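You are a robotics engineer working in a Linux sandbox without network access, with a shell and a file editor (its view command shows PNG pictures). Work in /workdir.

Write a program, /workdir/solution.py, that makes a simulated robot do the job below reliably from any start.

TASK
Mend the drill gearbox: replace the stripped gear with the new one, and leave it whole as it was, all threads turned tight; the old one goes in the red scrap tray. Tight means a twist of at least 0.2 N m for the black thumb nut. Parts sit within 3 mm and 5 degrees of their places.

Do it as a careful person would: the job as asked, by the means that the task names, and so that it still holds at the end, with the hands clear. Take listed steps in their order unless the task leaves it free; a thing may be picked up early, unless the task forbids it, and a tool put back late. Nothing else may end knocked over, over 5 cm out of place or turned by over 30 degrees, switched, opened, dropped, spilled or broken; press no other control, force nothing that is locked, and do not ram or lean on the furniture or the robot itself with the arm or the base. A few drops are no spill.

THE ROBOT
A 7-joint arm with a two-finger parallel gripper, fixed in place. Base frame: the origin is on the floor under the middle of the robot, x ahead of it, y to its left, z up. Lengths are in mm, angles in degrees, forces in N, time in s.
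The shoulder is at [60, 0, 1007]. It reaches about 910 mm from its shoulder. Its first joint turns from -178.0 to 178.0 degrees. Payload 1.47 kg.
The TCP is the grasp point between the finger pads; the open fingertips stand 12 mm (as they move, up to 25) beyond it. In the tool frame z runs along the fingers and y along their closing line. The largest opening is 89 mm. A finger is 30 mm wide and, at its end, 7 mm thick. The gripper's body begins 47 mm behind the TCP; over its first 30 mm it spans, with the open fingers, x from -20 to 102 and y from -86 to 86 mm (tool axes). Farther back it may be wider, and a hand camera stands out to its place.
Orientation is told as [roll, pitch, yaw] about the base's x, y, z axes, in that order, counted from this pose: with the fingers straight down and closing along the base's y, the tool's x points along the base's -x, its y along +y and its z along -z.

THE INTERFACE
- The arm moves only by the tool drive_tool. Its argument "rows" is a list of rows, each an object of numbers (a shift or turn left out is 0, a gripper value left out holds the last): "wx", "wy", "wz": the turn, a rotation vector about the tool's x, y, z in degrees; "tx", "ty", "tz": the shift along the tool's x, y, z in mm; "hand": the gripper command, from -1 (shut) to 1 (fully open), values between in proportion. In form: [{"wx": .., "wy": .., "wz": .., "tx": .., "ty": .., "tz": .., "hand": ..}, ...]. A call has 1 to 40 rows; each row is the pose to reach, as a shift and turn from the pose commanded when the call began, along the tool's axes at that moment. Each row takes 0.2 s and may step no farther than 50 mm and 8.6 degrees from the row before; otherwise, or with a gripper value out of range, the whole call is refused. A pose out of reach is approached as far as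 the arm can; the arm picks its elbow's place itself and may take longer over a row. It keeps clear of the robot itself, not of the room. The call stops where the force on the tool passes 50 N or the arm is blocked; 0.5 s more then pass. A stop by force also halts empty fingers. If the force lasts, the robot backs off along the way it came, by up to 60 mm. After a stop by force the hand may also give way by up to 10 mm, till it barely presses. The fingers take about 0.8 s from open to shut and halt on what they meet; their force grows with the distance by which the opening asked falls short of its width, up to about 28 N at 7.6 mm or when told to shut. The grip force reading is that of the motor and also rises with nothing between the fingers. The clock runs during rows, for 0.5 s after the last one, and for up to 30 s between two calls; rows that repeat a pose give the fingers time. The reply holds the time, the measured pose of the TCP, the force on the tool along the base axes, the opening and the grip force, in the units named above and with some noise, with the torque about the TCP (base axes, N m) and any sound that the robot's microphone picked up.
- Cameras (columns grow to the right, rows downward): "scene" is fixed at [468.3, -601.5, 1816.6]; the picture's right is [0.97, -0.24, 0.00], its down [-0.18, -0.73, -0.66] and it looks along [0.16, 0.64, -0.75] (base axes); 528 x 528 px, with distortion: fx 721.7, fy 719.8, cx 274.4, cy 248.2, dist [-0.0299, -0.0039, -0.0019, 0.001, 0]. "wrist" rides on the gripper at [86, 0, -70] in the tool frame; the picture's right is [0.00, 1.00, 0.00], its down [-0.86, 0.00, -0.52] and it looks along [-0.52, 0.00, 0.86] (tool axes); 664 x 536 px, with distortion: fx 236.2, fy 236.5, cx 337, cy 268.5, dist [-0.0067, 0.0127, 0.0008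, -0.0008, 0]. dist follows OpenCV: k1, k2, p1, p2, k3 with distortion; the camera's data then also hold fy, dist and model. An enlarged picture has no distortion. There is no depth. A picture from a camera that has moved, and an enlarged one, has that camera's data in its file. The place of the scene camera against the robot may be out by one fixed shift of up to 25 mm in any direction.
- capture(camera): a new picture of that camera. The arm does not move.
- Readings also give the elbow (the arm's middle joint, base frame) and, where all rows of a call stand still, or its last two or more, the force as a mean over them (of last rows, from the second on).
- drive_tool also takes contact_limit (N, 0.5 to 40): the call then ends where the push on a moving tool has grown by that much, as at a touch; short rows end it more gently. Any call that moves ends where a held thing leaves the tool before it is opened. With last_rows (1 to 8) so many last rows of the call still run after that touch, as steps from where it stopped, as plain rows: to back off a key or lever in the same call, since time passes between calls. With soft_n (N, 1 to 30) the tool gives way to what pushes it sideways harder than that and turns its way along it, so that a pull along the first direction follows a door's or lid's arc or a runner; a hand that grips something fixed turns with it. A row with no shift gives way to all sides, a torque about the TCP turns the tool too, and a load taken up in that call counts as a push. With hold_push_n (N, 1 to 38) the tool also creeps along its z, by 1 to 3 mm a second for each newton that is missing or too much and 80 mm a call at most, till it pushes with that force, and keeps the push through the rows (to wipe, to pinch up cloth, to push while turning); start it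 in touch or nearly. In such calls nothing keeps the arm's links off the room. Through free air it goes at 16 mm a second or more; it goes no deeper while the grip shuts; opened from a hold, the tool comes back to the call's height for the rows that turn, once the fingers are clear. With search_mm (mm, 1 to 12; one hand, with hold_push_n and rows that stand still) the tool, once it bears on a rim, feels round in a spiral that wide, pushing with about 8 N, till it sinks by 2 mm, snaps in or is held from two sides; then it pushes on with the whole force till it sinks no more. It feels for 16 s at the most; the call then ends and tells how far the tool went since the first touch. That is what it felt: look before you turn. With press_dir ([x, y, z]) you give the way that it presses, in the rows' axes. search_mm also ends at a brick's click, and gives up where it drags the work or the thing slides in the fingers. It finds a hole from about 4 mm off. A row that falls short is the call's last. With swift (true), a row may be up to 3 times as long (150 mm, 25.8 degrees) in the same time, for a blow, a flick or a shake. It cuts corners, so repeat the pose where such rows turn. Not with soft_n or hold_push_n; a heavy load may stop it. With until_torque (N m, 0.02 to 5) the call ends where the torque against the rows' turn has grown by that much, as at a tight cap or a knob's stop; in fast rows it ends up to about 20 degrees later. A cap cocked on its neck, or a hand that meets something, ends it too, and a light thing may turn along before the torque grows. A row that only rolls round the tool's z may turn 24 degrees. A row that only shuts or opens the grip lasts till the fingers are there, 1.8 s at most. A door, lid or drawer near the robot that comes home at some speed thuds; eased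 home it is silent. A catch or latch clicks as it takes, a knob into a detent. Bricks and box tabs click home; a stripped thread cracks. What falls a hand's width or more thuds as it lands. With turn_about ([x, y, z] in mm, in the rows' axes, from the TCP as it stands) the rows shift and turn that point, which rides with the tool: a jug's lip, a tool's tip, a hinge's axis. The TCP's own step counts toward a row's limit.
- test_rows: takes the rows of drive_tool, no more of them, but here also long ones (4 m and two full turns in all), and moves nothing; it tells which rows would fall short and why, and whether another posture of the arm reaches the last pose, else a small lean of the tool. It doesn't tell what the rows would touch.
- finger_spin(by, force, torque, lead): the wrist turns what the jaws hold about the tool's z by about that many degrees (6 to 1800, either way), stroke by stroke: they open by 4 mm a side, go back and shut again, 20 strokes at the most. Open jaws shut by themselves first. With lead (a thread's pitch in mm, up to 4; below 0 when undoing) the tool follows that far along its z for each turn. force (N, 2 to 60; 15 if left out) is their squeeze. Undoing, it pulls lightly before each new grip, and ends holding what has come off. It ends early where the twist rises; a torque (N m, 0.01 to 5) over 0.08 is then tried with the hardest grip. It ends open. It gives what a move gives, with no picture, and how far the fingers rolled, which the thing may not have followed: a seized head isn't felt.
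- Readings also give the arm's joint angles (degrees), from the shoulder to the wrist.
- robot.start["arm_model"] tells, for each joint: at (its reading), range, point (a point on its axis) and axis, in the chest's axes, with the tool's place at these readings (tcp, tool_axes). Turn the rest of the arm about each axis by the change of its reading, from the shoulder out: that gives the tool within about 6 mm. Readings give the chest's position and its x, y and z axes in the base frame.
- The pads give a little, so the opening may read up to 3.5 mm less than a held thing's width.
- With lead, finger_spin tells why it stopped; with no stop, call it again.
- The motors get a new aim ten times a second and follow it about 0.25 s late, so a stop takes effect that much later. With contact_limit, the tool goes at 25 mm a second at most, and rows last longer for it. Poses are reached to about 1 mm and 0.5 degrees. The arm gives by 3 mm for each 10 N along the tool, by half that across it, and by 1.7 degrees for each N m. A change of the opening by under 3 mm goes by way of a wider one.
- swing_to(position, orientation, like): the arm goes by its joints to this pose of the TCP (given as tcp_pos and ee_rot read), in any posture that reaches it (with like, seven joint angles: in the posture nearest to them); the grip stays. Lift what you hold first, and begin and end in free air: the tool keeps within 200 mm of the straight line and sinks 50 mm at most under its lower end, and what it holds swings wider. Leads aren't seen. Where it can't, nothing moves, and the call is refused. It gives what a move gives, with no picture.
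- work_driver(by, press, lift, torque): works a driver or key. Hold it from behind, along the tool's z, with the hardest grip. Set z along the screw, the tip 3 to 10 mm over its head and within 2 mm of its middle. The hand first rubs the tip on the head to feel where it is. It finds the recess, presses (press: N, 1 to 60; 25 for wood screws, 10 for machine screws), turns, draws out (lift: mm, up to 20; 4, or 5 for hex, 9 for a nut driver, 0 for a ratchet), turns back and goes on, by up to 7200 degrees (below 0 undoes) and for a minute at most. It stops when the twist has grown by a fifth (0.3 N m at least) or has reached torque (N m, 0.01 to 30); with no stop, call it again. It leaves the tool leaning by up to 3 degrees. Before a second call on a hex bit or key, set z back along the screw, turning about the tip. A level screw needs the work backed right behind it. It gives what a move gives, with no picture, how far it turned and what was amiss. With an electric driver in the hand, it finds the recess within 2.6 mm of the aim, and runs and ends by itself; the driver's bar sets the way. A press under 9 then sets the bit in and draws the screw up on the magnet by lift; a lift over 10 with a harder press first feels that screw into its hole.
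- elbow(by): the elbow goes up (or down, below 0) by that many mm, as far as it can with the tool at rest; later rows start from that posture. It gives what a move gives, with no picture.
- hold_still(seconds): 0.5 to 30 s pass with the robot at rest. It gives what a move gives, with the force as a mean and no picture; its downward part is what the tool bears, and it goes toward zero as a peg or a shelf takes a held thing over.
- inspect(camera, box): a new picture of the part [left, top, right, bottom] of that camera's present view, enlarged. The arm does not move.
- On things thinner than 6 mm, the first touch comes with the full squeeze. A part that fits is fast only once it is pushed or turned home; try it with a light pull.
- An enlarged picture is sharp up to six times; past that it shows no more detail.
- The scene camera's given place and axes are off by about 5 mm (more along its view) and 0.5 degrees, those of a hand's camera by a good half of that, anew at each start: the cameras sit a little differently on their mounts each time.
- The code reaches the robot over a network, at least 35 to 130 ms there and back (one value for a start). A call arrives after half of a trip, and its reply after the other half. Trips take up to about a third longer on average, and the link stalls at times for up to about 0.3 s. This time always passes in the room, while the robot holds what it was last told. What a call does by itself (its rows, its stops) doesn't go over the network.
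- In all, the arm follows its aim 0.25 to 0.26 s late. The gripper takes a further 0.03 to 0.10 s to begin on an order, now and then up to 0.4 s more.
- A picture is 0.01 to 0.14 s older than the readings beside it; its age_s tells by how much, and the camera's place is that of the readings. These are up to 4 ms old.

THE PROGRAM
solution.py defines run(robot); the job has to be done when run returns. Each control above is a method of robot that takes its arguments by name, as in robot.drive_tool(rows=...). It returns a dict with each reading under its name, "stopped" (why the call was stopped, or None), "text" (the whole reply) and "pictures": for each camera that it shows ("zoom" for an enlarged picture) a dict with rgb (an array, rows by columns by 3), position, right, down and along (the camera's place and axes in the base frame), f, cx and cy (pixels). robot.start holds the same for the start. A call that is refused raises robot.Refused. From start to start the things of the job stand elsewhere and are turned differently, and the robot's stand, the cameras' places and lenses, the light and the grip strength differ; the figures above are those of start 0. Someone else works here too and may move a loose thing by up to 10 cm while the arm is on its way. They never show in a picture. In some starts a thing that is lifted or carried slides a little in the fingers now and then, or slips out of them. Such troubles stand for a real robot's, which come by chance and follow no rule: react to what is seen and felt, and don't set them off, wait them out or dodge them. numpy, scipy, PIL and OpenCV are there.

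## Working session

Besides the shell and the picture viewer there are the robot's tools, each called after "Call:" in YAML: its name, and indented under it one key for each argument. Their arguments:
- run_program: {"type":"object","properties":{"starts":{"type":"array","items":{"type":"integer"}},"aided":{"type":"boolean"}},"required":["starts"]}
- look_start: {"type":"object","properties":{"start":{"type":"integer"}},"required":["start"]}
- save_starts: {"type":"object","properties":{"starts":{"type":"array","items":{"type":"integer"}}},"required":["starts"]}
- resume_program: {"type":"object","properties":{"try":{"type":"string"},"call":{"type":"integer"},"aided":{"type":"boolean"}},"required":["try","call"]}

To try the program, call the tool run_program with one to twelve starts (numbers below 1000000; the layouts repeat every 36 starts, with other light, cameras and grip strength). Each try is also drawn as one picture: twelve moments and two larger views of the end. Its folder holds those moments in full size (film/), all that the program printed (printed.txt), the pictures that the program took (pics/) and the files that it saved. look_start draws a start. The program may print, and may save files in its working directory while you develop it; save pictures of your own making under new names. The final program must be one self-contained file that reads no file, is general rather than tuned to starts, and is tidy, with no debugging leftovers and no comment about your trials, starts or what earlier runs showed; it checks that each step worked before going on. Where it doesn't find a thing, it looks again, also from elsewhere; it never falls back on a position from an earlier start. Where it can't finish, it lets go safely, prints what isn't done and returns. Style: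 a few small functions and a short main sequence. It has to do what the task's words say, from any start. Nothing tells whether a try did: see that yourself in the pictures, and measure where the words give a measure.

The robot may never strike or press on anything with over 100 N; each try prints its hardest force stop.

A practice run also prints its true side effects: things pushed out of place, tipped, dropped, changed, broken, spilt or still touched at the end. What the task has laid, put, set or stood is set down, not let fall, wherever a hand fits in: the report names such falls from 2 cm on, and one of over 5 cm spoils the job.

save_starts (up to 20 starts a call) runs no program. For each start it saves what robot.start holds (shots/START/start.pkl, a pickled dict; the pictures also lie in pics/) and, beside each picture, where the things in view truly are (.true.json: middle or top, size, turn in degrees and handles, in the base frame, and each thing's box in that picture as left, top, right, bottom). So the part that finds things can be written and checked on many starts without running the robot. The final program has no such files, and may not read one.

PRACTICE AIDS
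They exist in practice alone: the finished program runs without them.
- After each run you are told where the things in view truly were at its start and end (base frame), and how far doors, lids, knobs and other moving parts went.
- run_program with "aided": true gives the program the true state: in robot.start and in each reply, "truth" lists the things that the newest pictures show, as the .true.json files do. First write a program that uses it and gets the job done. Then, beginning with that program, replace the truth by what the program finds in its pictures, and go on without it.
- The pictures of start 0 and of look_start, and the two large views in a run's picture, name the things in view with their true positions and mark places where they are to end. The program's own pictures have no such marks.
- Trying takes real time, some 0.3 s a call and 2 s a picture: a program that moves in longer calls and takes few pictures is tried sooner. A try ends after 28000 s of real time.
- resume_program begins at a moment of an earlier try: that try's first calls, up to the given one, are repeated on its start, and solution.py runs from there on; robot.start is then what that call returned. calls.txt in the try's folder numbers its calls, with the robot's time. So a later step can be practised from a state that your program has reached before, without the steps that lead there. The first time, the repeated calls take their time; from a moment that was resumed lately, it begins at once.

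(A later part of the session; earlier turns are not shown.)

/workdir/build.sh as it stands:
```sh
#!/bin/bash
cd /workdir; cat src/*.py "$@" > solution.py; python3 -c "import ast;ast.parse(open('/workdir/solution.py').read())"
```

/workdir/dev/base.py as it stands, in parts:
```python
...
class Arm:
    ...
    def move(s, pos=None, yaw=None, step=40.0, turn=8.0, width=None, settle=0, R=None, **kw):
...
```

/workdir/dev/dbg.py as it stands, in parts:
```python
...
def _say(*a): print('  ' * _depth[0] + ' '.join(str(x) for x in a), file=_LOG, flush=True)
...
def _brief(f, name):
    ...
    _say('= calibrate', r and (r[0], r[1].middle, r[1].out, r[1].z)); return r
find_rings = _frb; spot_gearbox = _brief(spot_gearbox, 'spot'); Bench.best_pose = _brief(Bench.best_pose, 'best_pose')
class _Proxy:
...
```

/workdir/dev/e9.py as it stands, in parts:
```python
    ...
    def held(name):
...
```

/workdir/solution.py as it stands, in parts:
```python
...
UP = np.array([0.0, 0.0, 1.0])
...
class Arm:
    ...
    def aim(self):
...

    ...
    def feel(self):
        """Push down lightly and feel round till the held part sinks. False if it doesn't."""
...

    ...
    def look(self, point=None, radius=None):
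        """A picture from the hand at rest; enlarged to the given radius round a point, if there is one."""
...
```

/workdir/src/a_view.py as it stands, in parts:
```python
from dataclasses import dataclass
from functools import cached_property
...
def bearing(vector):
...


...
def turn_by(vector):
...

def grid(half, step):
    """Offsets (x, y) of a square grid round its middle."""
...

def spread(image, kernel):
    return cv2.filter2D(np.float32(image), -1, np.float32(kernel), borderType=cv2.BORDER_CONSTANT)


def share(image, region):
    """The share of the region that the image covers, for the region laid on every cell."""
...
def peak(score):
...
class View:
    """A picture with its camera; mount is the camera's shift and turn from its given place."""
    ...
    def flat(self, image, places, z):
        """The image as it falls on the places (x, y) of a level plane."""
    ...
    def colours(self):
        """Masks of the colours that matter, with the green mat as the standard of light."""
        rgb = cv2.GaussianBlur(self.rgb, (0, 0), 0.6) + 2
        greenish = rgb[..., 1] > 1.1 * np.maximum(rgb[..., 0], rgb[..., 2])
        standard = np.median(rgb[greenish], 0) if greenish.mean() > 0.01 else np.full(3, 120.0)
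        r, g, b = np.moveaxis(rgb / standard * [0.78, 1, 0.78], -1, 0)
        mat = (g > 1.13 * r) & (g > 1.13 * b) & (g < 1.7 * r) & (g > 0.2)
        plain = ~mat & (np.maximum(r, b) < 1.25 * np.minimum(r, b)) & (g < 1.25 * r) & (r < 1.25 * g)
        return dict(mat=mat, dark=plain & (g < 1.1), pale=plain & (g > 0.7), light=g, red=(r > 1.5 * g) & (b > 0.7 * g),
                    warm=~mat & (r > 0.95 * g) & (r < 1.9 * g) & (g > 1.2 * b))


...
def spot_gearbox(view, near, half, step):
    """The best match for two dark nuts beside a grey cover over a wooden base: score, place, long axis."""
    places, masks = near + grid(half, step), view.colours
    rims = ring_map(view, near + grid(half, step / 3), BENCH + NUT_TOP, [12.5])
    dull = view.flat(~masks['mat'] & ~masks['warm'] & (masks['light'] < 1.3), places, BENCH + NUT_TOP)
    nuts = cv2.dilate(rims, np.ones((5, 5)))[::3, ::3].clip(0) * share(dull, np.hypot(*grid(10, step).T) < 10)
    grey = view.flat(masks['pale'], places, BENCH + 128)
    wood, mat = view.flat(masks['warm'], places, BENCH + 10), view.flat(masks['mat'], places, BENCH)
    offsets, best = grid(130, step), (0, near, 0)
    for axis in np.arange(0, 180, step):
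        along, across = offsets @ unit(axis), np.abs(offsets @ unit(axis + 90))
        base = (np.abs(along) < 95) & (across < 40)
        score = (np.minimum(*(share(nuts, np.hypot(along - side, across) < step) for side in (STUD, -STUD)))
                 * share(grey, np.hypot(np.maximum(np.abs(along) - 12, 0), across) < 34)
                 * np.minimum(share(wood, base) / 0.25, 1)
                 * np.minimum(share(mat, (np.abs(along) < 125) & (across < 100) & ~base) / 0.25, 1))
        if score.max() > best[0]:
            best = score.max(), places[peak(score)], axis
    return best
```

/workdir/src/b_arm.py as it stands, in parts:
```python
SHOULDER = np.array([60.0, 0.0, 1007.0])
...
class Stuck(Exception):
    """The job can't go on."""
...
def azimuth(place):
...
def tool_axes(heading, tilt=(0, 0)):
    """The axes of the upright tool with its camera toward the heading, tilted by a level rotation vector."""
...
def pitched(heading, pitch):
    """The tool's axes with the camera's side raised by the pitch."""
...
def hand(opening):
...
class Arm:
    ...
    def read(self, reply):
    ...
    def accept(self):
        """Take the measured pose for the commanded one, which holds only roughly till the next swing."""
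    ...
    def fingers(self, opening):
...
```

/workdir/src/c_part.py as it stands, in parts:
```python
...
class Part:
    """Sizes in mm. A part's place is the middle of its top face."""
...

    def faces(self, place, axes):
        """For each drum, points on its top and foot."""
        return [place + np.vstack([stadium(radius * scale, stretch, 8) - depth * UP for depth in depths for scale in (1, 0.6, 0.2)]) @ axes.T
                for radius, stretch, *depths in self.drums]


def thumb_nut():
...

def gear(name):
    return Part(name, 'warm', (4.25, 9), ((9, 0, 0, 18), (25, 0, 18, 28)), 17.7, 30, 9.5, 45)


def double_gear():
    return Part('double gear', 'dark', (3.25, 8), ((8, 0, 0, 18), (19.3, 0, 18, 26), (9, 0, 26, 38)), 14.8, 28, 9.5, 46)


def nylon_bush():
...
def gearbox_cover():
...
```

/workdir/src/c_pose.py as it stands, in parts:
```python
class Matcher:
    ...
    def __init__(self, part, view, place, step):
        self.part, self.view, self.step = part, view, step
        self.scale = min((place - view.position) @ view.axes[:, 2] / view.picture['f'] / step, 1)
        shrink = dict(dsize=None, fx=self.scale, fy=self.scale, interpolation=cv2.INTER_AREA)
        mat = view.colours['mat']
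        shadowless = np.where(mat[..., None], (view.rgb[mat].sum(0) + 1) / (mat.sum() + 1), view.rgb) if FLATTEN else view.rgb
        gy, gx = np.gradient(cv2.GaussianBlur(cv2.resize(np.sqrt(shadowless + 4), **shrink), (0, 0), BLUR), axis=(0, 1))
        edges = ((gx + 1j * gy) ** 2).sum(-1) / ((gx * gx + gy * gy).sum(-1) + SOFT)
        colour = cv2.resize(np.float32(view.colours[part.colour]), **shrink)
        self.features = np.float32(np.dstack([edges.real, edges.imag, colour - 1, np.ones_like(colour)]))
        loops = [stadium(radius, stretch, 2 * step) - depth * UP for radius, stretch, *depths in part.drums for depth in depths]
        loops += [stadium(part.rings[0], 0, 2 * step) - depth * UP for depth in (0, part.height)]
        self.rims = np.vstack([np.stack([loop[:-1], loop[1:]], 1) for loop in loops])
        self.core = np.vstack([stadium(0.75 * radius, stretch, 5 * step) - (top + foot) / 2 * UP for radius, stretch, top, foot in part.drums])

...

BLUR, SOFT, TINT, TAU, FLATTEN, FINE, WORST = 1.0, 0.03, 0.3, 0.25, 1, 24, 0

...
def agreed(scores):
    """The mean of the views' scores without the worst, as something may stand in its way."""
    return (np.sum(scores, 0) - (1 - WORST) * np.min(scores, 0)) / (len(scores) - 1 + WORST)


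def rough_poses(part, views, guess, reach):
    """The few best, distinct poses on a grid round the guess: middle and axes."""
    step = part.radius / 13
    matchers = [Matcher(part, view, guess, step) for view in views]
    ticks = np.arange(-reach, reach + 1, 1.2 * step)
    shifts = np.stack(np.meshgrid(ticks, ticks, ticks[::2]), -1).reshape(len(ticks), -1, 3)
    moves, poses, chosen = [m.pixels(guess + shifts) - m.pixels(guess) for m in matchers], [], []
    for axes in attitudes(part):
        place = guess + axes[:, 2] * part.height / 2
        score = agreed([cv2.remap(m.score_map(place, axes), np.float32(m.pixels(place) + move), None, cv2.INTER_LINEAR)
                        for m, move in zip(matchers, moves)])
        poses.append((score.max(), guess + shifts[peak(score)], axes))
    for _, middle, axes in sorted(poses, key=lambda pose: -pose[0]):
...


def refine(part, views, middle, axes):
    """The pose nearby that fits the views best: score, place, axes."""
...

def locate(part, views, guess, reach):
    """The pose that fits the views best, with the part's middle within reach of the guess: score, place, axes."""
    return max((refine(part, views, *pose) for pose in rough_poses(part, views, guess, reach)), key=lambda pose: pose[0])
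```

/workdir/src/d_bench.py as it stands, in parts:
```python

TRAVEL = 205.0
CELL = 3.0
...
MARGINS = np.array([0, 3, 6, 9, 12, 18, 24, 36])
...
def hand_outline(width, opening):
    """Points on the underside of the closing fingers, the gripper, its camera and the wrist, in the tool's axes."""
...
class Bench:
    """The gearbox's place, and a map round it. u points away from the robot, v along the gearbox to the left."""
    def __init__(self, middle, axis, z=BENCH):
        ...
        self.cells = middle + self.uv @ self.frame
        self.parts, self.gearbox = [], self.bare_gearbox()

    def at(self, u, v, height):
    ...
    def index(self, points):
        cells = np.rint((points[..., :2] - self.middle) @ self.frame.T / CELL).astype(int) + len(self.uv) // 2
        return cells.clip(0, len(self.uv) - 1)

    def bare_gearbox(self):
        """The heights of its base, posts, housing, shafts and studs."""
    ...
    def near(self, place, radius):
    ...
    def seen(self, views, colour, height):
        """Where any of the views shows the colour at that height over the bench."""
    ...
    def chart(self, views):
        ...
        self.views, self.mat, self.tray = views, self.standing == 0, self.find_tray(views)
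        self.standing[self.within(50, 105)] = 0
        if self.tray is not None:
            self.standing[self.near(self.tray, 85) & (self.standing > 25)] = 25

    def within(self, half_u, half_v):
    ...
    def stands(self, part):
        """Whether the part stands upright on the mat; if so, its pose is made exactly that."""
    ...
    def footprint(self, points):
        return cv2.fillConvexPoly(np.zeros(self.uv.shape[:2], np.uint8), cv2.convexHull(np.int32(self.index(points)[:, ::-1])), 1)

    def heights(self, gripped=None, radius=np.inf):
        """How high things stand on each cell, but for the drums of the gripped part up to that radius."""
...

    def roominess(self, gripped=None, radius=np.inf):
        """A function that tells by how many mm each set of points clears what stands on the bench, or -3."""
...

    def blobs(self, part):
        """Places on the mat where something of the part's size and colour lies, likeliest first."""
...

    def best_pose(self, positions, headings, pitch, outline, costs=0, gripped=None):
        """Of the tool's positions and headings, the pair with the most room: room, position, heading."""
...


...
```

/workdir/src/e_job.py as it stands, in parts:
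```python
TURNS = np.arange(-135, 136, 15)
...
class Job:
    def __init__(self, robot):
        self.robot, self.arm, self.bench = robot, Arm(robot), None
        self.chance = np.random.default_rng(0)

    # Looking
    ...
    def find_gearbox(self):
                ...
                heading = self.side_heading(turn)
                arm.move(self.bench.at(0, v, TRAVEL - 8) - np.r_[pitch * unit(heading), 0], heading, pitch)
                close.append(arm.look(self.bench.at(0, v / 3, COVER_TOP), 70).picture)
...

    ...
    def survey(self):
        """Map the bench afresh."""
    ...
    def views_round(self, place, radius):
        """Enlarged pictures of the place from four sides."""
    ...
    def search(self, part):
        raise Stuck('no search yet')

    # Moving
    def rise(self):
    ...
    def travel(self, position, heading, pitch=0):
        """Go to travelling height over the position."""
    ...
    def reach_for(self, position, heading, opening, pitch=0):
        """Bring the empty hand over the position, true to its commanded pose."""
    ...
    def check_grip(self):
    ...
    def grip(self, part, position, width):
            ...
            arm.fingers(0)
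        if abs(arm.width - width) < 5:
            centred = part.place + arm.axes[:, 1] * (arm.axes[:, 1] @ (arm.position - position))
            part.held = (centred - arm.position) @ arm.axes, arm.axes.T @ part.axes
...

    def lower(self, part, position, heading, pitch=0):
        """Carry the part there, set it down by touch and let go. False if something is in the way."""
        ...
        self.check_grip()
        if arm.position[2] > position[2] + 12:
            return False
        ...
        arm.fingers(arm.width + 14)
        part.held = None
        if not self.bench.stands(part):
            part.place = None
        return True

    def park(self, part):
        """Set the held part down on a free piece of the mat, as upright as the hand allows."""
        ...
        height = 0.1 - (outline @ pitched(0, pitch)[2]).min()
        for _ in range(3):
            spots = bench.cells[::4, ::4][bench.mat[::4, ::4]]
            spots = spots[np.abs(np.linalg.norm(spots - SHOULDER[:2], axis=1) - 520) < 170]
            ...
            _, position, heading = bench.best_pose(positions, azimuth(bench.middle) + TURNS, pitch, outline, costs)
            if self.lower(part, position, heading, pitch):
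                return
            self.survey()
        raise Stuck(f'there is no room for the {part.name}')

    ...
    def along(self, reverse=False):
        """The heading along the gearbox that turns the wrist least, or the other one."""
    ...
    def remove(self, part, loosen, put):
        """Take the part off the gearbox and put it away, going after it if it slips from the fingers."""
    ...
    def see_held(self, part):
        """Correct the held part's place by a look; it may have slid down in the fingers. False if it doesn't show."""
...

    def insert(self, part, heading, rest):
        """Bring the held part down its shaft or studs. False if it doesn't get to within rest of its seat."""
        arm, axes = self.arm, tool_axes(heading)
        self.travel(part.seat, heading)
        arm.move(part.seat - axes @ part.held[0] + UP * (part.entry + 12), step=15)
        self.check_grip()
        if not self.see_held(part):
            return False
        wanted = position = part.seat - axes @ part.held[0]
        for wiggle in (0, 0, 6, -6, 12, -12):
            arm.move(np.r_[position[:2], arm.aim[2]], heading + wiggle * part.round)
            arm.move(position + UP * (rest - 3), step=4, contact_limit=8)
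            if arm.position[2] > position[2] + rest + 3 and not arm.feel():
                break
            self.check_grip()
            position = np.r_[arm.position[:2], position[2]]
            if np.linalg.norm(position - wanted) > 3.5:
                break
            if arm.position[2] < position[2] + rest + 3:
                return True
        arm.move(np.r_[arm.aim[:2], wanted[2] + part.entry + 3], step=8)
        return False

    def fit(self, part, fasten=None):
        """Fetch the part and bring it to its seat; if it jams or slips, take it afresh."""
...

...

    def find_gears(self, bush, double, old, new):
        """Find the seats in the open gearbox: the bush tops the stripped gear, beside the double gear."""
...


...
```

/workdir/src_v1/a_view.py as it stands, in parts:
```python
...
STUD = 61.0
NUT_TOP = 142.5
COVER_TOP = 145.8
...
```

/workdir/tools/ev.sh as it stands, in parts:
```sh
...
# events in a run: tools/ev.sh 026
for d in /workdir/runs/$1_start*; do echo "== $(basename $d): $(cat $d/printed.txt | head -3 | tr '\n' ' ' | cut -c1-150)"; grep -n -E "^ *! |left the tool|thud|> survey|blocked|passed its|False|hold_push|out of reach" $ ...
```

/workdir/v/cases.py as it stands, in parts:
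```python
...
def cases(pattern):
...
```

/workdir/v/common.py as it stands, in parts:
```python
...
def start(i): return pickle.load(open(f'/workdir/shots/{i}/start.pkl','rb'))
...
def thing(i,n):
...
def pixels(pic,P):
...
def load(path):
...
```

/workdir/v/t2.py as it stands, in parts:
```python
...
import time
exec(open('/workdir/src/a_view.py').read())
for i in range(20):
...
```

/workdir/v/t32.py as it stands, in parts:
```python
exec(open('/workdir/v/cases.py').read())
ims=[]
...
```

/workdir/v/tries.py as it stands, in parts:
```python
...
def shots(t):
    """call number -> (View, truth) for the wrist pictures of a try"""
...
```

```bash
cd /workdir && python3 - <<'E'
s=open('src/c_pose.py').read()
s=s.replace("BLUR, SOFT, TINT, TAU, FLATTEN, FINE, WORST = 1.0, 0.03, 0.3, 0.25, 1, 24, 0","BLUR, SOFT, TINT, TAU, FINE = 1.0, 0.1, 0.3, 0.2, 24").replace(" if FLATTEN else view.rgb","")
s=s.replace("(np.sum(scores, 0) - (1 - WORST) * np.min(scores, 0)) / (len(scores) - 1 + WORST)","(np.sum(scores, 0) - np.min(scores, 0)) / (len(scores) - 1)")
s=s.replace('''def rough_poses(part, views, guess, reach):
    """The few best, distinct poses on a grid round the guess: middle and axes."""''','''def rough_poses(part, views, guess, taken):
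    """The few best, distinct poses on a grid round the guess, away from the places taken: middle and axes."""''')
s=s.replace("ticks = np.arange(-reach, reach + 1, 1.2 * step)","ticks = np.linspace(-1, 1, 41) * (18 + part.radius / 2)")
s=s.replace('''    moves, poses, chosen =''','''    barred = sum(np.linalg.norm(guess + shifts - middle, axis=-1) < 9 for middle in taken)
    moves, poses, chosen =''').replace('''                        for m, move in zip(matchers, moves)])
''','''                        for m, move in zip(matchers, moves)]) - barred
''')
s=s.replace('''def locate(part, views, guess, reach):
    """The pose that fits the views best, with the part's middle within reach of the guess: score, place, axes."""
    return max((refine(part, views, *pose) for pose in rough_poses(part, views, guess, reach)), key=lambda pose: pose[0])''','''def locate(part, views, guess, taken):
    """The pose near the guess that fits the views best: score, place, axes."""
    return max((refine(part, views, *pose) for pose in rough_poses(part, views, guess, taken)), key=lambda pose: pose[0])''')
open('src/c_pose.py','w').write(s)

s=open('src/c_part.py').read()
s=s.replace('''    def faces(self''','''    def middle(self):
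        return self.place - self.axes[:, 2] * self.height / 2

    def faces(self''')
open('src/c_part.py','w').write(s)

s=open('src/d_bench.py').read()
a=s.index('    def blobs'); b=s.index('    def best_pose')
s=s[:a]+'''    def likely_places(self, part):
        """Where to look for the part, likeliest first: things of its size and colour, and the top of the gearbox."""
        radii = np.hypot(*grid(part.radius + 15, CELL).T)
        core, ring = radii < min(0.6 * part.radius, 25), (radii > part.radius + 3) & (radii < part.radius + 15)
        loose = self.loose & ~self.within(43, 98) & (self.sheet < 0)
        for other in self.parts:
            if other.place is not None:
                loose &= self.footprint(np.vstack(other.faces(other.place, other.axes))) == 0
        colour = self.seen(self.views, part.colour, part.height / 3)
        score = (share(loose, core) ** 2 * (0.3 + 0.7 * share(colour, core)) * share(~self.loose, ring)
                 * (1 - 0.5 * share(self.loose_at_first, core) * (part.seat is None or part.moved)))
        top = self.heights()[self.within(20, 30)].mean().clip(100, 125) + 10
        places = [(0.3, self.at(0, v, top)) for v in ((0, -50, 50) if part.round else (0,))]
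        while score.max() > 0.1 and len(places) < 9:
            places.append((score.max(), np.r_[self.cells[peak(score)], self.z + part.height / 2]))
            score[self.near(places[-1][1], part.radius + 20)] = 0
        return [place for _, place in sorted(places, key=lambda entry: -entry[0])]

'''+s[b:]
s=s.replace(" * (part.seat is None or part.moved)))",") * (1 - self.seen(self.views, 'red', 12))").replace("share(self.loose_at_first, core))","share(self.loose_at_first, core))")
s=s.replace('''        score = (share(loose, core) ** 2 * (0.3 + 0.7 * share(colour, core)) * share(~self.loose, ring)
                 * (1 - 0.5 * share(self.loose_at_first, core)) * (1 - self.seen(self.views, 'red', 12))
''','''        score = (share(loose, core) ** 2 * (0.2 + 0.8 * share(colour, core)) * share(~self.loose, ring)
                 * (1 - 0.5 * share(self.loose_at_first, core)))
''')
s=s.replace('''        self.standing[self.within(50, 105)] = 0
''','''        self.loose = ~self.mat & (self.seen(views, 'red', 4) == 0)
        if self.loose_at_first is None:
            self.loose_at_first = self.loose
        self.standing[self.within(50, 105)] = 0
''').replace("self.parts, self.gearbox = [], self.bare_gearbox()","self.parts, self.gearbox, self.loose_at_first = [], self.bare_gearbox(), None")
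open('src/d_bench.py','w').write(s)

s=open('src/e_job.py').read()
s=s.replace('''        raise Stuck('no search yet')
''','''        """Find the part however it lies: the first clear match, or else the best fair one."""
        taken = [other.middle() for other in self.bench.parts if other.place is not None]
        for _ in range(2):
            self.rise()
            self.arm.fingers(89)
            self.survey()
            best = 0.15, None, part.axes
            for guess in self.bench.likely_places(part):
                views = list(self.views_round(guess, 30 + 1.3 * part.radius))
                best = max(best, locate(part, views, guess, taken), key=lambda pose: pose[0])
                if best[0] > (0.35 if part.round else 0.22):
                    break
            if best[1] is not None:
                return part.lies(*best[1:])
        raise Stuck(f'the {part.name} was not found')
''')
open('src/e_job.py','w').write(s)
s=open('src/c_part.py').read()
s=s.replace('''    def middle(self):''','''    def lies(self, place, axes):
        """Note a pose that was seen; of the two that look the same, the one nearer to the last."""
        if len(self.drums) == 1 and axes[2, 2] < 0:
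            place, axes = place - axes[:, 2] * self.height, axes * [1, -1, -1]
        if self.round:
            axes = turn_by([0, 0, bearing(axes[:, 2])]) @ turn_by([0, np.degrees(np.arccos(axes[2, 2].clip(-1, 1))), 0])
        self.place, self.axes = place, axes if axes[:, 1] @ self.axes[:, 1] > 0 else axes * [-1, -1, 1]

    def middle(self):''')
open('src/c_part.py','w').write(s)
s=open('dev/dbg.py').read()
s=s.replace("find_rings = _frb; spot_gearbox","""_loc = locate
def locate(part, views, guess, taken):
    r = _loc(part, views, guess, taken)
    _say('= locate', part.name, 'guess', guess, f'-> score {r[0]:.2f} middle', r[1] - r[2][:, 2] * part.height / 2, f'tilt {np.degrees(np.arccos(r[2][2, 2].clip(-1, 1))):.0f}'); return r
Bench.likely_places = _brief(Bench.likely_places, 'likely'); _bp = best_pitch
find_rings = _frb; spot_gearbox""")
open('dev/dbg.py','w').write(s)
E
grep -n -A18 "def likely_places" src/d_bench.py | tail -12
cat > dev/loop.py <<'E'


# ---- practice only: self-made drops, recovered in closed loop ----
def run(robot):
    job = Job(robot); job.find_gearbox()
    bench, arm = job.bench, job.arm
    rng = np.random.default_rng(int(abs(arm.mount.sum()) * 1e6))
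    nuts, cover = [thumb_nut(), thumb_nut()], gearbox_cover()
    bush, double, old, new = nylon_bush(), double_gear(), gear('stripped gear'), gear('new gear')
    bench.parts = [*nuts, cover, bush, double, old, new]
    for part, v, top in (nuts[0], -STUD, NUT_TOP), (nuts[1], STUD, NUT_TOP), (cover, 0, COVER_TOP):
        part.place = part.seat = bench.at(0, v, top)
    for part in bench.parts: part.axes = turn_by([0, 0, job.along()])
    def drop(part, near):
        job.rise()
        if near:
            target = arm.aim + np.r_[rng.normal(0, 9, 2), -5]
        else:
            spots = bench.cells[bench.mat & ~bench.within(70, 120) & (np.abs(bench.uv[..., 1]) < 190) & (bench.uv[..., 0] > -140) & (bench.sheet < -60)]
            spots = spots[(bench.roominess()(np.c_[spots, np.full(len(spots), bench.z + 0.1)][:, None]) >= 36) & (np.linalg.norm(spots - SHOULDER[:2], axis=1) < 720)]
            pitch = rng.choice([60, 75]) if part.round else 0
            outline = np.vstack([hand_outline(arm.width, arm.width + 20), *part.faces(*part.held)])
            low = -(outline @ pitched(0, pitch)[2]).min() + rng.uniform(15, 45)
            _, target, heading = bench.best_pose(np.c_[spots, np.full(len(spots), bench.z + low)], azimuth(bench.middle) + TURNS, pitch, outline, rng.uniform(0, 3, len(spots)))
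            job.travel(target, heading, pitch); arm.move(target, step=20)
        d = (target - arm.aim) @ tool_axes(arm.heading, arm.pose[4:])
        arm.read(robot.drive_tool(rows=[dict(tx=d[0] * k / 2, ty=d[1] * k / 2, tz=d[2] * k / 2, hand=hand(arm.width + 20)) for k in (1, 2)])); arm.accept()
        robot.hold_still(seconds=2); _say('DROP', part.name, 'near' if near else 'mat')
        raise Dropped
    def test(part, loosen, put, chance):
        todo = [rng.random() < chance]
        def take(part):
            loosen(part)
            if todo.pop() if todo else False: drop(part, rng.random() < (0.35 if part.round else 1) and part is not new)
        try: job.remove(part, take, put); _say('RESULT', part.name, 'ok')
        except Stuck as e:
            _say('RESULT', part.name, e); print(e)
            if part.held is not None or part is cover: raise
    for nut in nuts: test(nut, job.unscrew, job.park, 0.7)
    test(cover, job.take_out, job.park, 0.5)
    job.find_gears(bush, double, old, new)
    for part in (bush, double): test(part, job.take_out, job.park, 0.8)
    test(old, job.take_out, job.scrap, 0.8)
    test(new, job.fetch, job.park, 0.6)
    job.survey()
E
./build.sh dev/loop.py dev/dbg.py
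```

```text
134-                loose &= self.footprint(np.vstack(other.faces(other.place, other.axes))) == 0
135-        colour = self.seen(self.views, part.colour, part.height / 3)
136-        score = (share(loose, core) ** 2 * (0.2 + 0.8 * share(colour, core)) * share(~self.loose, ring)
137-                 * (1 - 0.5 * share(self.loose_at_first, core)))
138-        top = self.heights()[self.within(20, 30)].mean().clip(100, 125) + 10
139-        places = [(0.3, self.at(0, v, top)) for v in ((0, -50, 50) if part.round else (0,))]
140-        while score.max() > 0.1 and len(places) < 9:
141-            places.append((score.max(), np.r_[self.cells[peak(score)], self.z + part.height / 2]))
142-            score[self.near(places[-1][1], part.radius + 20)] = 0
143-        return [place for _, place in sorted(places, key=lambda entry: -entry[0])]
144-
145-    def best_pose(self, positions, headings, pitch, outline, costs=0, gripped=None):
```

Call:
run_program:
  starts: [0,2,5,7]
  aided: true

```text
start 0: the program ran to its end; ended at 307 s after 154 calls; force stops 0; side effects: il cell1 was pushed out of place; il cell1 is still touched; picture: runs/029_start0/film.png
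truly, at the start (base frame, mm): new gear middle [606.0, 314.0, 754.0], turned -102.0 degrees; gearbox cover middle [715.0, 180.0, 858.0], turned -90.0 degrees; black thumb nut middle [715.0, 241.0, 875.0], turned -90.0 degrees; black thumb nut middle [715.0, 119.0, 875.0], turned -90.0 degrees; scrap top [615.0, 0.0, 744.0], turned -87.0 degrees; red scrap tray middle [615.0, 0.0, 752.0], turned -87.0 degrees
truly, at the end (base frame, mm): new gear middle [606.0, 314.0, 754.0], turned -102.0 degrees; gearbox cover middle [715.0, 180.0, 858.0], turned -90.0 degrees; black thumb nut middle [715.0, 241.0, 875.0], turned -90.0 degrees; black thumb nut middle [715.0, 119.0, 881.0], turned 143.0 degrees; scrap top [615.0, 0.0, 744.0], turned -87.0 degrees; dry cell middle [718.0, 220.0, 995.0], turned 126.0 degrees; gearbox leaflet middle [943.0, 119.0, 873.0], turned -73.0 degrees; red scrap tray middle [615.0, 0.0, 752.0], turned -87.0 degrees; dry cell middle [730.0, -155.0, 765.0], turned -90.0 degrees
there is no room for the thumb nut
EXC Stuck('there is no room for the thumb nut') call 154

start 2: the program ran to its end; ended at 557 s after 257 calls; force stops 0; side effects: gb nut0 on the floor; il cell0 was pushed out of place; il cell0 is still touched; picture: runs/029_start2/film.png
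truly, at the start (base frame, mm): new gear middle [670.0, 58.0, 754.0], turned -96.0 degrees; gearbox cover middle [665.0, 230.0, 858.0], turned -90.0 degrees; black thumb nut middle [665.0, 291.0, 875.0], turned -90.0 degrees; black thumb nut middle [665.0, 169.0, 875.0], turned -90.0 degrees; scrap top [565.0, 50.0, 744.0], turned -87.0 degrees; red scrap tray middle [565.0, 50.0, 752.0], turned -87.0 degrees; dry cell middle [590.0, -110.0, 765.0], turned -65.0 degrees; lamp head middle [575.0, -200.0, 758.0], turned 90.0 degrees; dry cell middle [680.0, -105.0, 765.0], turned -90.0 degrees; reflector middle [545.0, -290.0, 748.0], turned 90.0 degrees
truly, at the end (base frame, mm): new gear middle [670.0, 58.0, 754.0], turned -96.0 degrees; gearbox cover middle [665.0, 230.0, 858.0], turned -90.0 degrees; black thumb nut middle [540.0, 175.0, 747.0], turned -159.0 degrees; scrap top [565.0, 50.0, 744.0], turned -87.0 degrees; dry cell middle [666.0, 253.0, 986.0], turned -123.0 degrees; gearbox leaflet middle [858.0, 173.0, 873.0], turned -79.0 degrees; red scrap tray middle [565.0, 50.0, 752.0], turned -87.0 degrees
there is no room for the thumb nut
EXC Stuck('there is no room for the thumb nut') call 257

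start 5: the simulator could not run this start; take another

start 7: the program ran to its end; ended at 1204 s after 603 calls; force stops 0; side effects: none; picture: runs/029_start7/film.png
truly, at the start (base frame, mm): new gear middle [593.0, -492.0, 754.0], turned 88.0 degrees; gearbox cover middle [597.0, -343.0, 858.0], turned -135.0 degrees; black thumb nut middle [641.0, -300.0, 875.0], turned -135.0 degrees; black thumb nut middle [554.0, -386.0, 875.0], turned -135.0 degrees; scrap top [431.0, -523.0, 744.0], turned -43.0 degrees
truly, at the end (base frame, mm): new gear middle [593.0, -492.0, 754.0], turned 88.0 degrees; double gear middle [709.0, -190.0, 759.0], turned 140.0 degrees; nylon bush middle [472.0, -426.0, 746.0], turned 134.0 degrees; gearbox cover middle [521.0, -241.0, 768.0], turned 178.0 degrees; black thumb nut middle [377.0, -421.0, 747.0], turned 1.0 degrees; black thumb nut middle [623.0, -158.0, 747.0], turned 64.0 degrees; stripped gear middle [318.0, -447.0, 754.0], turned -68.0 degrees; scrap top [431.0, -523.0, 744.0], turned -43.0 degrees; gearbox leaflet middle [807.0, -532.0, 873.0], turned -128.0 degrees; red scrap tray middle [431.0, -523.0, 752.0], turned -43.0 degrees; dry cell middle [371.0, -591.0, 765.0], turned -135.0 degrees
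```

```bash
cd /workdir && cat > tools/rec.sh <<'E'
#!/bin/bash
# recovery events of tries: tools/rec.sh 029_start0 ...
for t in "$@"; do echo "== $t"; grep -E "DROP|RESULT|= locate|< seated|> relay|< grip False|^ *! (search|fetch|park)|= plan|blocked|passed its|out of reach" /workdir/runs/$t/log.txt | sed -E -e 's/^ +//; s/\.[0-9]+([] ])/\1/g' -e 's/ +/ /g; s/\[ /[/g; s/ \]/]/g; s/= locate //; s/thumb |\(\., //; s/ r \[.*\] F/ F/' | cut -c1-120 > /tmp/x; grep -E "DROP|RESULT|= locate|< seated|> relay|< grip False|^ *! (search|fetch|park)|= plan|blocked|passed its|out of reach" /workdir/runs/$t/log.txt | python3 -c "
import sys,re
out=[]
for l in sys.stdin:
    l=l.strip()
    m=re.match(r'= locate .* guess \[(.*?)\] -> score (\S+) middle \[(.*?)\] tilt (\d+)',l)
    if m: l='L%s@%s t%s'%(m[2],','.join(str(round(float(x))) for x in m[3].split()),m[4])
    l=re.sub(r' r \[.*\] F',' F',l); l=re.sub(r' +',' ',l).replace('> relay','relay').replace('< seated','seated').replace('thumb ','')
    l=re.sub(r'relay \(.*','relay',l)
    out.append(('\n' if l.startswith('DROP') else '')+l[:110])
print(' | '.join(out))"; done
E
chmod +x tools/rec.sh; tools/rec.sh 029_start0 029_start2 029_start7; grep -h "= likely" runs/029_start0/log.txt | cut -c1-330; mkdir -p data; for s in 0 2 7; do cp -r runs/029_start$s/pics data/029_start$s; done; du -sh data
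```

```text
== 029_start0

DROP nut near | seated False | L-0.06@738,-167,750 t25 | L0.36@639,-159,776 t3 | relay | ! park Stuck('there is no room for the nut') | ! fetch Stuck('there is no room for the nut') | RESULT nut there is no room for the nut | try: job.remove(part, take, put); _say('RESULT', part.name, 'ok')
== 029_start2
RESULT nut ok | 
DROP nut mat | seated False | L-0.05@578,-175,763 t73 | L-0.14@698,-121,736 t32 | L0.33@665,230,879 t179 | L-0.10@653,203,898 t61 | L0.06@629,258,917 t17 | L0.39@577,-201,768 t161 | relay | < grip False | L0.39@683,-107,779 t22 | relay | ! park Stuck('there is no room for the nut') | ! fetch Stuck('there is no room for the nut') | RESULT nut there is no room for the nut | try: job.remove(part, take, put); _say('RESULT', part.name, 'ok')
== 029_start7

DROP nut mat | seated False | L0.36@678,-246,752 t89 | relay | L0.41@711,-185,752 t90 | relay | L0.49@655,-126,746 t11 | RESULT nut ok | 
DROP nut near | seated False | L0.37@391,-395,752 t90 | relay | L0.46@423,-359,747 t25 | relay | RESULT nut ok | RESULT cover ok | 
DROP bush mat | seated False | L0.90@486,-461,745 t2 | RESULT bush ok | 
DROP double gear mat | seated False | L0.49@741,-272,757 t45 | relay | RESULT double gear ok | 
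DROP stripped gear mat | seated False | L0.71@452,-415,761 t22 | relay | L0.74@436,-338,752 t1 | RESULT stripped gear ok | L0.67@427,-522,757 t2 | relay | RESULT new gear ok
      = likely (., thumb nut) -> ([ 732.51 -191.27  746.51], [ 630.44 -183.    746.51], [714.83 180.62 874.01], [715.19 130.62 874.01], [714.47 230.61 874.01], [ 621.77 -228.06  746.51])
77M	data
```

```bash
cd /workdir && python3 - <<'E'
import re
L=open('runs/029_start7/log.txt').read().split('\n')
on=False;n=0
for l in L:
    if '> relay' in l: on=True;n+=1; print('--')
    if '> search' in l or '> pick' in l or 'RESULT' in l: on=False
    if on and n in(1,2,3,5) and re.search(r'> grip|> lower|#\d+ drive 1 |contact_limit',l):
        print(re.sub(r' +',' ',re.sub(r' Tz \S+|stopped in row| F \[.*?\]|: the force.*| t \S+','',l))[:130])
E
cat > v/t38.py <<'E'
exec(open('/workdir/v/tries.py').read())
S,n=shots('029_start7')
for name in ('stripped gear','new gear'):
    H=[]
    for k,(v,T) in S.items():
        for t in T:
            if t['name']==name and v.picture['f']>500:
                q=v.pixels(np.array(t['centre'])+np.random.default_rng(0).normal(0,4,(40,3))).astype(int)
                if q.min()<0 or (q.max(0)>=[664,536]).any(): continue
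                rgb=cv2.GaussianBlur(v.rgb,(0,0),.6)+2; gr=rgb[...,1]>1.1*np.maximum(rgb[...,0],rgb[...,2]); st=np.median(rgb[gr],0) if gr.mean()>.01 else np.full(3,120.)
                r,g,b=(rgb[q[:,1],q[:,0]]/st*[.78,1,.78]).T; H.append(np.r_[np.median(r/g),np.median(b/g),np.median(g)])
    print(name,len(H),np.percentile(H,[5,25,50,75,95],axis=0).T.round(2).tolist())
for s in range(0,20,2):
    p=start(s)['pictures']['scene']; v=View(p); t=thing(s,'new gear')
    rgb=v.rgb+2; gr=rgb[...,1]>1.1*np.maximum(rgb[...,0],rgb[...,2]); st=np.median(rgb[gr],0)
    for tt in json.load(open(f'/workdir/shots/{s}/pics/000_scene.true.json'))['things']:
        if tt['name']=='new gear':
            l,u,r_,d=tt['box']; r,g,b=(rgb[(u+d)//2-3:(u+d)//2+4,(l+r_)//2-3:(l+r_)//2+4].reshape(-1,3)/st*[.78,1,.78]).T; print(s,np.r_[np.median(r/g),np.median(b/g),np.median(g)],end=' ')
E
python3 v/t38.py
```

```text
--
 #98 drive 1 p [680.7, -231.9, 944.0] r [-0.1, -15.0, -96.9] w 31.4 q [15, -90] 
 > grip (., thumb nut, [ 679.99 -232.06 768.09], 15) 
 #100 drive 5 {'contact_limit': 6} p [679.7, -231.7, 768.7] r [-0.1, -15.0, -96.9] w 31.4 q [13, -82] 
 #101 drive 1 p [679.5, -231.6, 768.2] r [-0.1, -15.0, -96.9] w 14.8 q [13, -82] 
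 #102 drive 11 {'contact_limit': 20} p [680.4, -230.9, 818.3] r [-0.1, -15.0, -96.9] w 14.8 q [14, -84] 
 > lower (., thumb nut, [ 707.45 -189.71 767.91], 42.48, -15) 
 #106 drive 15 {'contact_limit': 4} p [707.0, -188.9, 768.3] r [0.1, -14.7, -137.3] w 14.8 q [8, -48] 15
 #107 drive 1 p [707.7, -188.7, 768.4] r [0.1, -14.7, -137.3] w 28.5 q [8, -48] 
--
 #134 drive 1 p [703.6, -175.8, 943.9] r [0.0, -0.1, -46.9] w 41.1 q [28, -140] 
 > grip (., thumb nut, [ 703.48 -176.42 766.3 ], 25.40) 
 #136 drive 6 {'contact_limit': 6} p [703.2, -176.2, 764.9] r [0.0, -0.1, -46.9] w 41.1 q [24, -137] 
 #137 drive 1 p [703.6, -176.5, 765.1] r [0.0, -0.1, -46.9] w 25.6 q [24, -137] 
 #138 drive 11 {'contact_limit': 20} p [703.5, -176.5, 816.4] r [0.0, -0.1, -46.9] w 25.6 q [26, -137] 
 > lower (., thumb nut, [ 656.29 -122.03 766.13], 42.48, 60) 
 #142 drive 15 {'contact_limit': 4} p [656.5, -121.9, 765.5] r [0.2, 60.1, -137.2] w 25.6 q [42, -137] 14
 #143 drive 1 p [656.5, -121.8, 765.5] r [0.2, 60.1, -137.2] w 40.0 q [42, -137] 
--
 #242 drive 1 p [382.0, -388.0, 944.6] r [-0.1, 30.0, 140.6] w 41.8 q [-5, -26] 
 > grip (., thumb nut, [ 381.73 -387.74 767.83], 25.40) 
 #244 drive 5 {'contact_limit': 6} p [381.8, -387.2, 768.1] r [-0.1, 30.0, 140.6] w 41.8 q [9, -118] 
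 #245 drive 1 p [382.4, -387.5, 769.4] r [0.0, 30.2, 140.7] w 25.7 q [8, -118] 
 #246 drive 11 {'contact_limit': 20} p [381.3, -387.6, 817.9] r [0.0, 30.1, 140.6] w 25.7 q [12, -75] 
 > lower (., thumb nut, [ 419.6 -360.51 768.26], -137.52, -30) 
 #250 drive 15 {'contact_limit': 4} p [419.9, -360.1, 769.3] r [0.0, -30.0, 42.6] w 25.7 q [-2, 50] 14
 #251 drive 1 p [418.8, -360.5, 769.3] r [0.0, -30.0, 42.7] w 39.6 q [-3, 50] 
--
--
 #419 drive 1 p [742.4, -273.3, 944.5] r [0.2, 14.9, 134.2] w 54.9 q [-11, 24] 
 > grip (., double gear, [ 742.29 -273.56 773.74], 38.60) 
 #421 drive 7 {'contact_limit': 6} p [742.3, -273.6, 773.4] r [0.2, 14.9, 134.2] w 54.9 q [-10, 26] 
 #422 drive 1 p [742.3, -273.4, 773.9] r [0.2, 15.0, 134.2] w 37.5 q [-10, 26] 
 #423 drive 11 {'contact_limit': 20} p [742.6, -274.2, 824.2] r [0.2, 15.0, 134.2] w 37.5 q [-11, 25] 
 > lower (., double gear, [ 698.94 -181.26 772.02], -17.52, 60) 
 #427 drive 15 {'contact_limit': 4} p [698.7, -181.8, 771.7] r [-0.2, 60.0, 162.1] w 37.5 q [-9, 8] 15
 #428 drive 1 p [698.7, -181.8, 771.6] r [-0.2, 60.0, 162.1] w 51.2 q [-9, 8] 
--
--
stripped gear 18 [[1.26, 1.34, 1.37, 1.39, 1.58], [0.53, 0.57, 0.63, 0.66, 0.69], [0.27, 0.36, 0.43, 0.65, 0.79]]
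new gear 3 [[1.33, 1.38, 1.43, 1.45, 1.46], [0.09, 0.11, 0.14, 0.2, 0.25], [0.53, 0.54, 0.56, 0.62, 0.67]]
0 [1.55 0.1  0.5 ] 2 [1.55 0.06 0.48] 4 [1.57 0.07 0.46] 6 [1.1  0.74 0.97] 8 [1.57 0.08 0.47] 10 [1.58 0.07 0.4 ] 12 [1.47 0.11 0.45] 14 [1.49 0.11 0.48] 16 [1.5  0.11 0.48] 18 [1.54 0.09 0.44] 
```

```bash
cd /workdir && python3 - <<'E'
def sub(path, *pairs):
    s=open(path).read()
    for a,b in pairs:
        assert a in s, a
        s=s.replace(a,b)
    open(path,'w').write(s)
sub('src/a_view.py',('''        return dict(mat=mat, dark=plain & (g < 1.1), pale=plain & (g > 0.7), light=g, red=(r > 1.5 * g) & (b > 0.7 * g),
                    warm=~mat & (r > 0.95 * g) & (r < 1.9 * g) & (g > 1.2 * b))''','''        warm = ~mat & (r > 0.95 * g) & (r < 1.9 * g) & (g > 1.2 * b)
        return dict(mat=mat, dark=plain & (g < 1.1), pale=plain & (g > 0.7), red=(r > 1.5 * g) & (b > 0.7 * g),
                    warm=warm, brass=warm & ((b < 0.45 * g) | (r < 1.25 * g)), dull=~mat & ~warm & (g < 1.3))'''),
 ("view.flat(~masks['mat'] & ~masks['warm'] & (masks['light'] < 1.3), places","view.flat(masks['dull'], places"),
 ('''def spread(''','''def disc(radius, step):
    return np.hypot(*grid(radius, step).T) < radius + step / 3


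def spread('''),("np.hypot(*grid(10, step).T) < 10)","disc(9, step))"))
sub('src/c_part.py',('''def gear(name):
    return Part(name, 'warm',''','''def gear(name, colour):
    return Part(name, colour,'''),("14.8, 28","15.5, 28"))
sub('src/c_pose.py',("def rough_poses(part, views, guess, taken):","def rough_poses(part, views, guess, possible):"),
 ("on a grid round the guess, away from the places taken: middle","on a grid round the guess: middle"),
 ("    barred = sum(np.linalg.norm(guess + shifts - middle, axis=-1) < 9 for middle in taken)\n","    barred = ~possible(guess + shifts)\n"),
 ('''def locate(part, views, guess, taken):
    """The pose near the guess that fits the views best: score, place, axes."""
    return max((refine(part, views, *pose) for pose in rough_poses(part, views, guess, taken)), key=lambda pose: pose[0])''',
 '''def locate(part, views, guess, possible):
    """The poses near the guess that fit the views and put the part's middle where it can be: score, place, axes."""
    poses = [refine(part, views, *pose) for pose in rough_poses(part, views, guess, possible)]
    return [(score, place, axes) for score, place, axes in poses if possible(place - axes[:, 2] * part.height / 2)]'''))
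s=open('src/c_part.py').read()
s=s.replace('''    def middle(self):
        return self.place - self.axes[:, 2] * self.height / 2

''','')
open('src/c_part.py','w').write(s)
s=open('src/d_bench.py').read()
a=s.index('    def heights'); b=s.index('    def best_pose')
s=s[:a]+'''    def known(self, gripped=None, radius=np.inf):
        """How high the gearbox and its parts stand on each cell, but for the gripped part's drums up to that radius."""
        heights = self.gearbox
        for part in self.placed():
            for drum, points in zip(part.drums, part.faces(part.place, part.axes)):
                if part is not gripped or drum[0] > radius:
                    heights = np.maximum(heights, self.footprint(points) * (points[:, 2].max() - self.z))
        return heights

    def placed(self):
        return [part for part in self.parts if part.place is not None]

    def taken(self, margin):
        """The cells under the parts whose places are known."""
        cells = sum(self.footprint(np.vstack(part.faces(part.place, part.axes))) for part in self.placed()) + 0 * self.gearbox
        return cv2.dilate(cells, np.uint8(disc(margin, CELL))) > 0

    def roominess(self, gripped=None, radius=np.inf):
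        """A function that tells by how many mm each set of points clears what stands on the bench, or -3."""
        heights = np.max([self.standing * ~self.taken(10), self.known(gripped, radius), self.sheet], 0)
        grown = np.float32(np.dstack([cv2.dilate(heights + margin / 3 * (heights > 0), np.uint8(disc(margin, CELL))) for margin in MARGINS]))
        return lambda points: np.r_[-3, MARGINS][(points[..., 2:] - self.z > grown[self.index(points)]).all(-2).sum(-1)]

    def possibility(self, part):
        """A function that tells whether the part can have its middle at a point, neither sunk in nor afloat."""
        known = self.known()
        low = self.z + np.maximum(cv2.erode(known, np.ones((5, 5))) + 3, part.height / 2 - 4)
        high = self.z + cv2.dilate(known, np.uint8(disc(part.radius, CELL))) + np.hypot(part.radius, part.height / 2) + 8
        return lambda points: (low[self.index(points)] < points[..., 2]) & (points[..., 2] < high[self.index(points)])

    def likely_places(self, part):
        """Where to look for the part, likeliest first: things of its size and colour, and the top of the gearbox."""
        radii = np.hypot(*grid(part.radius + 15, CELL).T)
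        core, ring = radii < min(0.6 * part.radius, 25), (radii > part.radius + 3) & (radii < part.radius + 15)
        loose = self.loose & ~self.within(43, 98) & (self.sheet < 0) & ~self.taken(3)
        if part.colour != 'brass':
            loose &= self.free_at_first
        colour = self.seen(self.views, part.colour, part.height / 3)
        score = share(loose, core) ** 2 * (0.2 + 0.8 * share(colour, core)) * share(~self.loose, ring)
        top = self.known()[self.within(20, 30)].mean().clip(100, 125) + 10
        places = [(0.3 - np.linalg.norm(place - part.seat) / 2000, place)
                  for place in (self.at(0, v, top) for v in ((0, -50, 50) if part.round else (0,)))]
        while score.max() > 0.08 and len(places) < 8:
            places.append((score.max(), np.r_[self.cells[peak(score)], self.z + part.height / 2]))
            score[self.near(places[-1][1], part.radius + 20)] = 0
        return [place for _, place in sorted(places, key=lambda entry: -entry[0])]

'''+s[b:]
open('src/d_bench.py','w').write(s)
sub('src/d_bench.py',("        return cells.clip(0, len(self.uv) - 1)","        return tuple(np.moveaxis(cells.clip(0, len(self.uv) - 1), -1, 0))"),
 ("cv2.convexHull(np.int32(self.index(points)[:, ::-1]))","cv2.convexHull(np.int32(np.column_stack(self.index(points)[::-1])))"),
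 ('''        if self.loose_at_first is None:
            self.loose_at_first = self.loose
''','''        if self.free_at_first is None:
            self.free_at_first = ~self.loose
'''),("self.loose_at_first = [], self","self.free_at_first = [], self"),("TRAVEL = 205.0","TRAVEL = 210.0"))
s=open('src/e_job.py').read()
a=s.index('    def insert('); b=s.index('    def fit(')
s=s[:a]+'''    def insert(self, part, heading, rest):
        """Bring the held part down its shaft or studs. False if it doesn't get to rest so high over its seat."""
        arm, axes = self.arm, tool_axes(heading)
        self.travel(part.seat, heading)
        arm.move(part.seat - axes @ part.held[0] + UP * (part.entry + 12), step=15)
        self.check_grip()
        if not self.see_held(part):
            return False
        wanted = part.seat - axes @ part.held[0] + UP * rest
        arm.move(np.r_[wanted[:2], arm.aim[2]])
        for _ in range(3):
            arm.move(np.r_[arm.aim[:2], wanted[2] - 3], step=4, contact_limit=8)
            self.check_grip()
            if np.linalg.norm(arm.position[:2] - wanted[:2]) > 3.5:
                break
            if arm.position[2] < wanted[2] + 3:
                return True
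            if not arm.feel():
                break
        arm.move(np.r_[arm.aim[:2], wanted[2] + part.entry + 3], step=8)
        return False

'''+s[b:]
a=s.index('    def find_gears(')
s=s[:a]+'''    def find_gears(self):
        """Find the seats in the open gearbox: the bush tops the stripped gear, beside the double gear."""
        bush, double = self.bush, self.double
        for reverse in (False, True):
            self.reach_for(self.bench.middle, self.along(reverse), 89)
            view = self.arm.look(self.bench.at(0, 0, 118), 40)
            for side in (1, -1):
                bush.seat, first = find_rings(view, self.bench.at(0, 16.5 * side, 119), bush.rings, 4)
                double.seat, second = find_rings(view, self.bench.at(0, -18 * side, 116), double.rings, 4)
                if min(first, second) > 0.5:
                    self.old.seat = self.new.seat = bush.seat - UP * bush.height
                    bush.place, double.place, self.old.place = bush.seat, double.seat, self.old.seat
                    return
        raise Stuck('the gears were not found in the gearbox')

    def open_gearbox(self):
        self.bench.parts = [*self.nuts, self.cover, self.bush, self.double, self.old, self.new]
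        for part in self.bench.parts:
            part.axes = turn_by([0, 0, self.along()])
        for part, v, top in (self.nuts[0], -STUD, NUT_TOP), (self.nuts[1], STUD, NUT_TOP), (self.cover, 0, COVER_TOP):
            part.place = part.seat = self.bench.at(0, v, top)
        for nut in self.nuts:
            self.remove(nut, self.unscrew, self.park)
        self.remove(self.cover, self.take_out, self.park)

    def scrap_stripped_gear(self):
        self.find_gears()
        for part in (self.bush, self.double):
            self.remove(part, self.take_out, self.park)
        self.remove(self.old, self.take_out, self.scrap)

    def fit_gears(self):
        for part in (self.new, self.double, self.bush):
            self.fit(part)

    def close_gearbox(self):
        self.fit(self.cover)
        for nut in self.nuts:
            self.fit(nut, self.tighten)

    def withdraw(self):
        """Set down what is still held, and take the hand clear of the work."""
        if self.bench is not None:
            for part in self.bench.parts:
                if part.held is not None and abs(self.arm.width - part.width) < 5:
                    with suppress(Stuck, Dropped):
                        self.park(part)
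            self.rise()
            self.arm.move(self.bench.at(-120, 0, 300), pitch=0)


def run(robot):
    job = Job(robot)
    steps = [job.find_gearbox, job.open_gearbox, job.scrap_stripped_gear, job.fit_gears, job.close_gearbox]
    try:
        while steps:
            steps[0]()
            del steps[0]
    except (Stuck, robot.Refused) as trouble:
        print(f'Stopped: {trouble}. Not done:', ', '.join(step.__name__.replace('_', ' ') for step in steps))
    job.withdraw()
'''
open('src/e_job.py','w').write(s)
sub('src/a_view.py',("from dataclasses","from contextlib import suppress\nfrom dataclasses"))
sub('src/e_job.py',("        self.chance = np.random.default_rng(0)\n","""        self.nuts, self.cover, self.bush, self.double = [thumb_nut(), thumb_nut()], gearbox_cover(), nylon_bush(), double_gear()
        self.old, self.new = gear('stripped gear', 'warm'), gear('new gear', 'brass')
        self.chance = np.random.default_rng(0)
"""),("self.bench.at(0, v, TRAVEL - 8)","self.bench.at(0, v, 197)"),
 ("        taken = [other.middle() for other in self.bench.parts if other.place is not None]\n","        possible = self.bench.possibility(part)\n"),
 ("best = max(best, locate(part, views, guess, taken), key","best = max([best, *locate(part, views, guess, possible)], key"),
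 ("if abs(arm.width - width) < 5:\n            centred","if -4.5 < arm.width - width < 2 + 0.05 * width:\n            centred"),
 ("    def lower(self, part, position, heading, pitch=0):","    def lower(self, part, position, heading, pitch=0, slack=12):"),
 ("if arm.position[2] > position[2] + 12:","if arm.position[2] > position[2] + slack:"),
 ('''        part.held = None
        if not self.bench.stands(part):
            part.place = None
        return True''','''        part.held = None
        return True'''),
 ("        for _ in range(3):\n            spots =","        for slack in (12, 12, 60):\n            spots ="),
 ('''            if self.lower(part, position, heading, pitch):
                return
''','''            if self.lower(part, position, heading, pitch, slack):
                part.place = part.place if bench.stands(part) else None
                return
'''),
 ('''            if best[1] is not None:
                return part.lies(*best[1:])
''','''            if best[1] is not None:
                part.lies(*best[1:])
                self.bench.free_at_first |= self.bench.taken(10)
                return
'''))
s=open('dev/dbg.py').read()
a=s.index('def locate'); b=s.index('Bench.likely_places')
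s=s[:a]+'''def locate(part, views, guess, possible):
    R = _loc(part, views, guess, possible); r = max(R + [(-1, guess, np.eye(3))], key=lambda x: x[0])
    _say('= locate', part.name, 'guess', guess, f'-> score {r[0]:.2f} middle', r[1] - r[2][:, 2] * part.height / 2, f'tilt {np.degrees(np.arccos(r[2][2, 2].clip(-1, 1))):.0f}'); return R
'''+s[b:]
open('dev/dbg.py','w').write(s)
s=open('dev/loop.py').read()
a=s.index("    nuts, cover ="); b=s.index("    def drop(")
s=s[:a]+s[b:]
a=s.index("    def test(")
s=s[:a]+'''    plain = job.remove
    def test(part, loosen, put):
        todo = [rng.random() < (0.5 if not part.round else 0.7)]
        def take(part):
            loosen(part)
            if todo.pop() if todo else False: drop(part, rng.random() < (0.45 if part.round else 1) and part is not job.new)
        try: plain(part, take, put); _say('RESULT', part.name, 'ok')
        except Stuck as e:
            _say('RESULT', part.name, e); print(e)
            if part.held is not None or part is job.cover: raise
    job.remove = test
    job.open_gearbox(); job.scrap_stripped_gear()
    test(job.new, job.fetch, job.park)
    job.survey()
'''
open('dev/loop.py','w').write(s)
sub('v/cases.py',("gear('new gear')","gear('new gear','brass')"),("gear('stripped gear')","gear('stripped gear','warm')"))
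E
sed -i 's/|RESULT|/|^ *RESULT|/g' tools/rec.sh; sed -i -e 's/^for t in "$@"; do echo "== $t"; grep.* > \/tmp\/x; grep/for t in "$@"; do echo "== $t"; grep/' tools/rec.sh
grep -h "= rings" runs/029_start7/log.txt | sed -n 1,12p | cut -c1-140 | grep -E "4.30, 9.60|3.25, 8\)" | head -4
./build.sh dev/loop.py dev/dbg.py; python3 -c "
import re;src=open('/workdir/solution.py').read().split('# ---- practice')[0];exec(src)
b=Bench(np.array([600.,100]),90); p=thumb_nut(); p.seat=b.at(0,61,142); print(b.possibility(p)(np.array([[600.,100,830],[500,0,747],[500,0,777]])), b.taken(3).sum())"
```

```text
  = rings (., [ 609.35 -331.15  858.51], (4.30, 9.60), 4) -> ([ 608.71 -331.37  858.51], 0.96)
  = rings (., [ 585.04 -355.64  855.51], (3.25, 8), 4) -> ([ 584.62 -355.59  855.51], 0.78)
  = rings (., [ 586.1  -354.58  858.51], (4.30, 9.60), 4) -> ([ 586.83 -354.79  858.51], 0.31)
  = rings (., [ 610.4  -330.09  855.51], (3.25, 8), 4) -> ([ 607.37 -333.96  855.51], 0.57)
[ True  True False] 0
```

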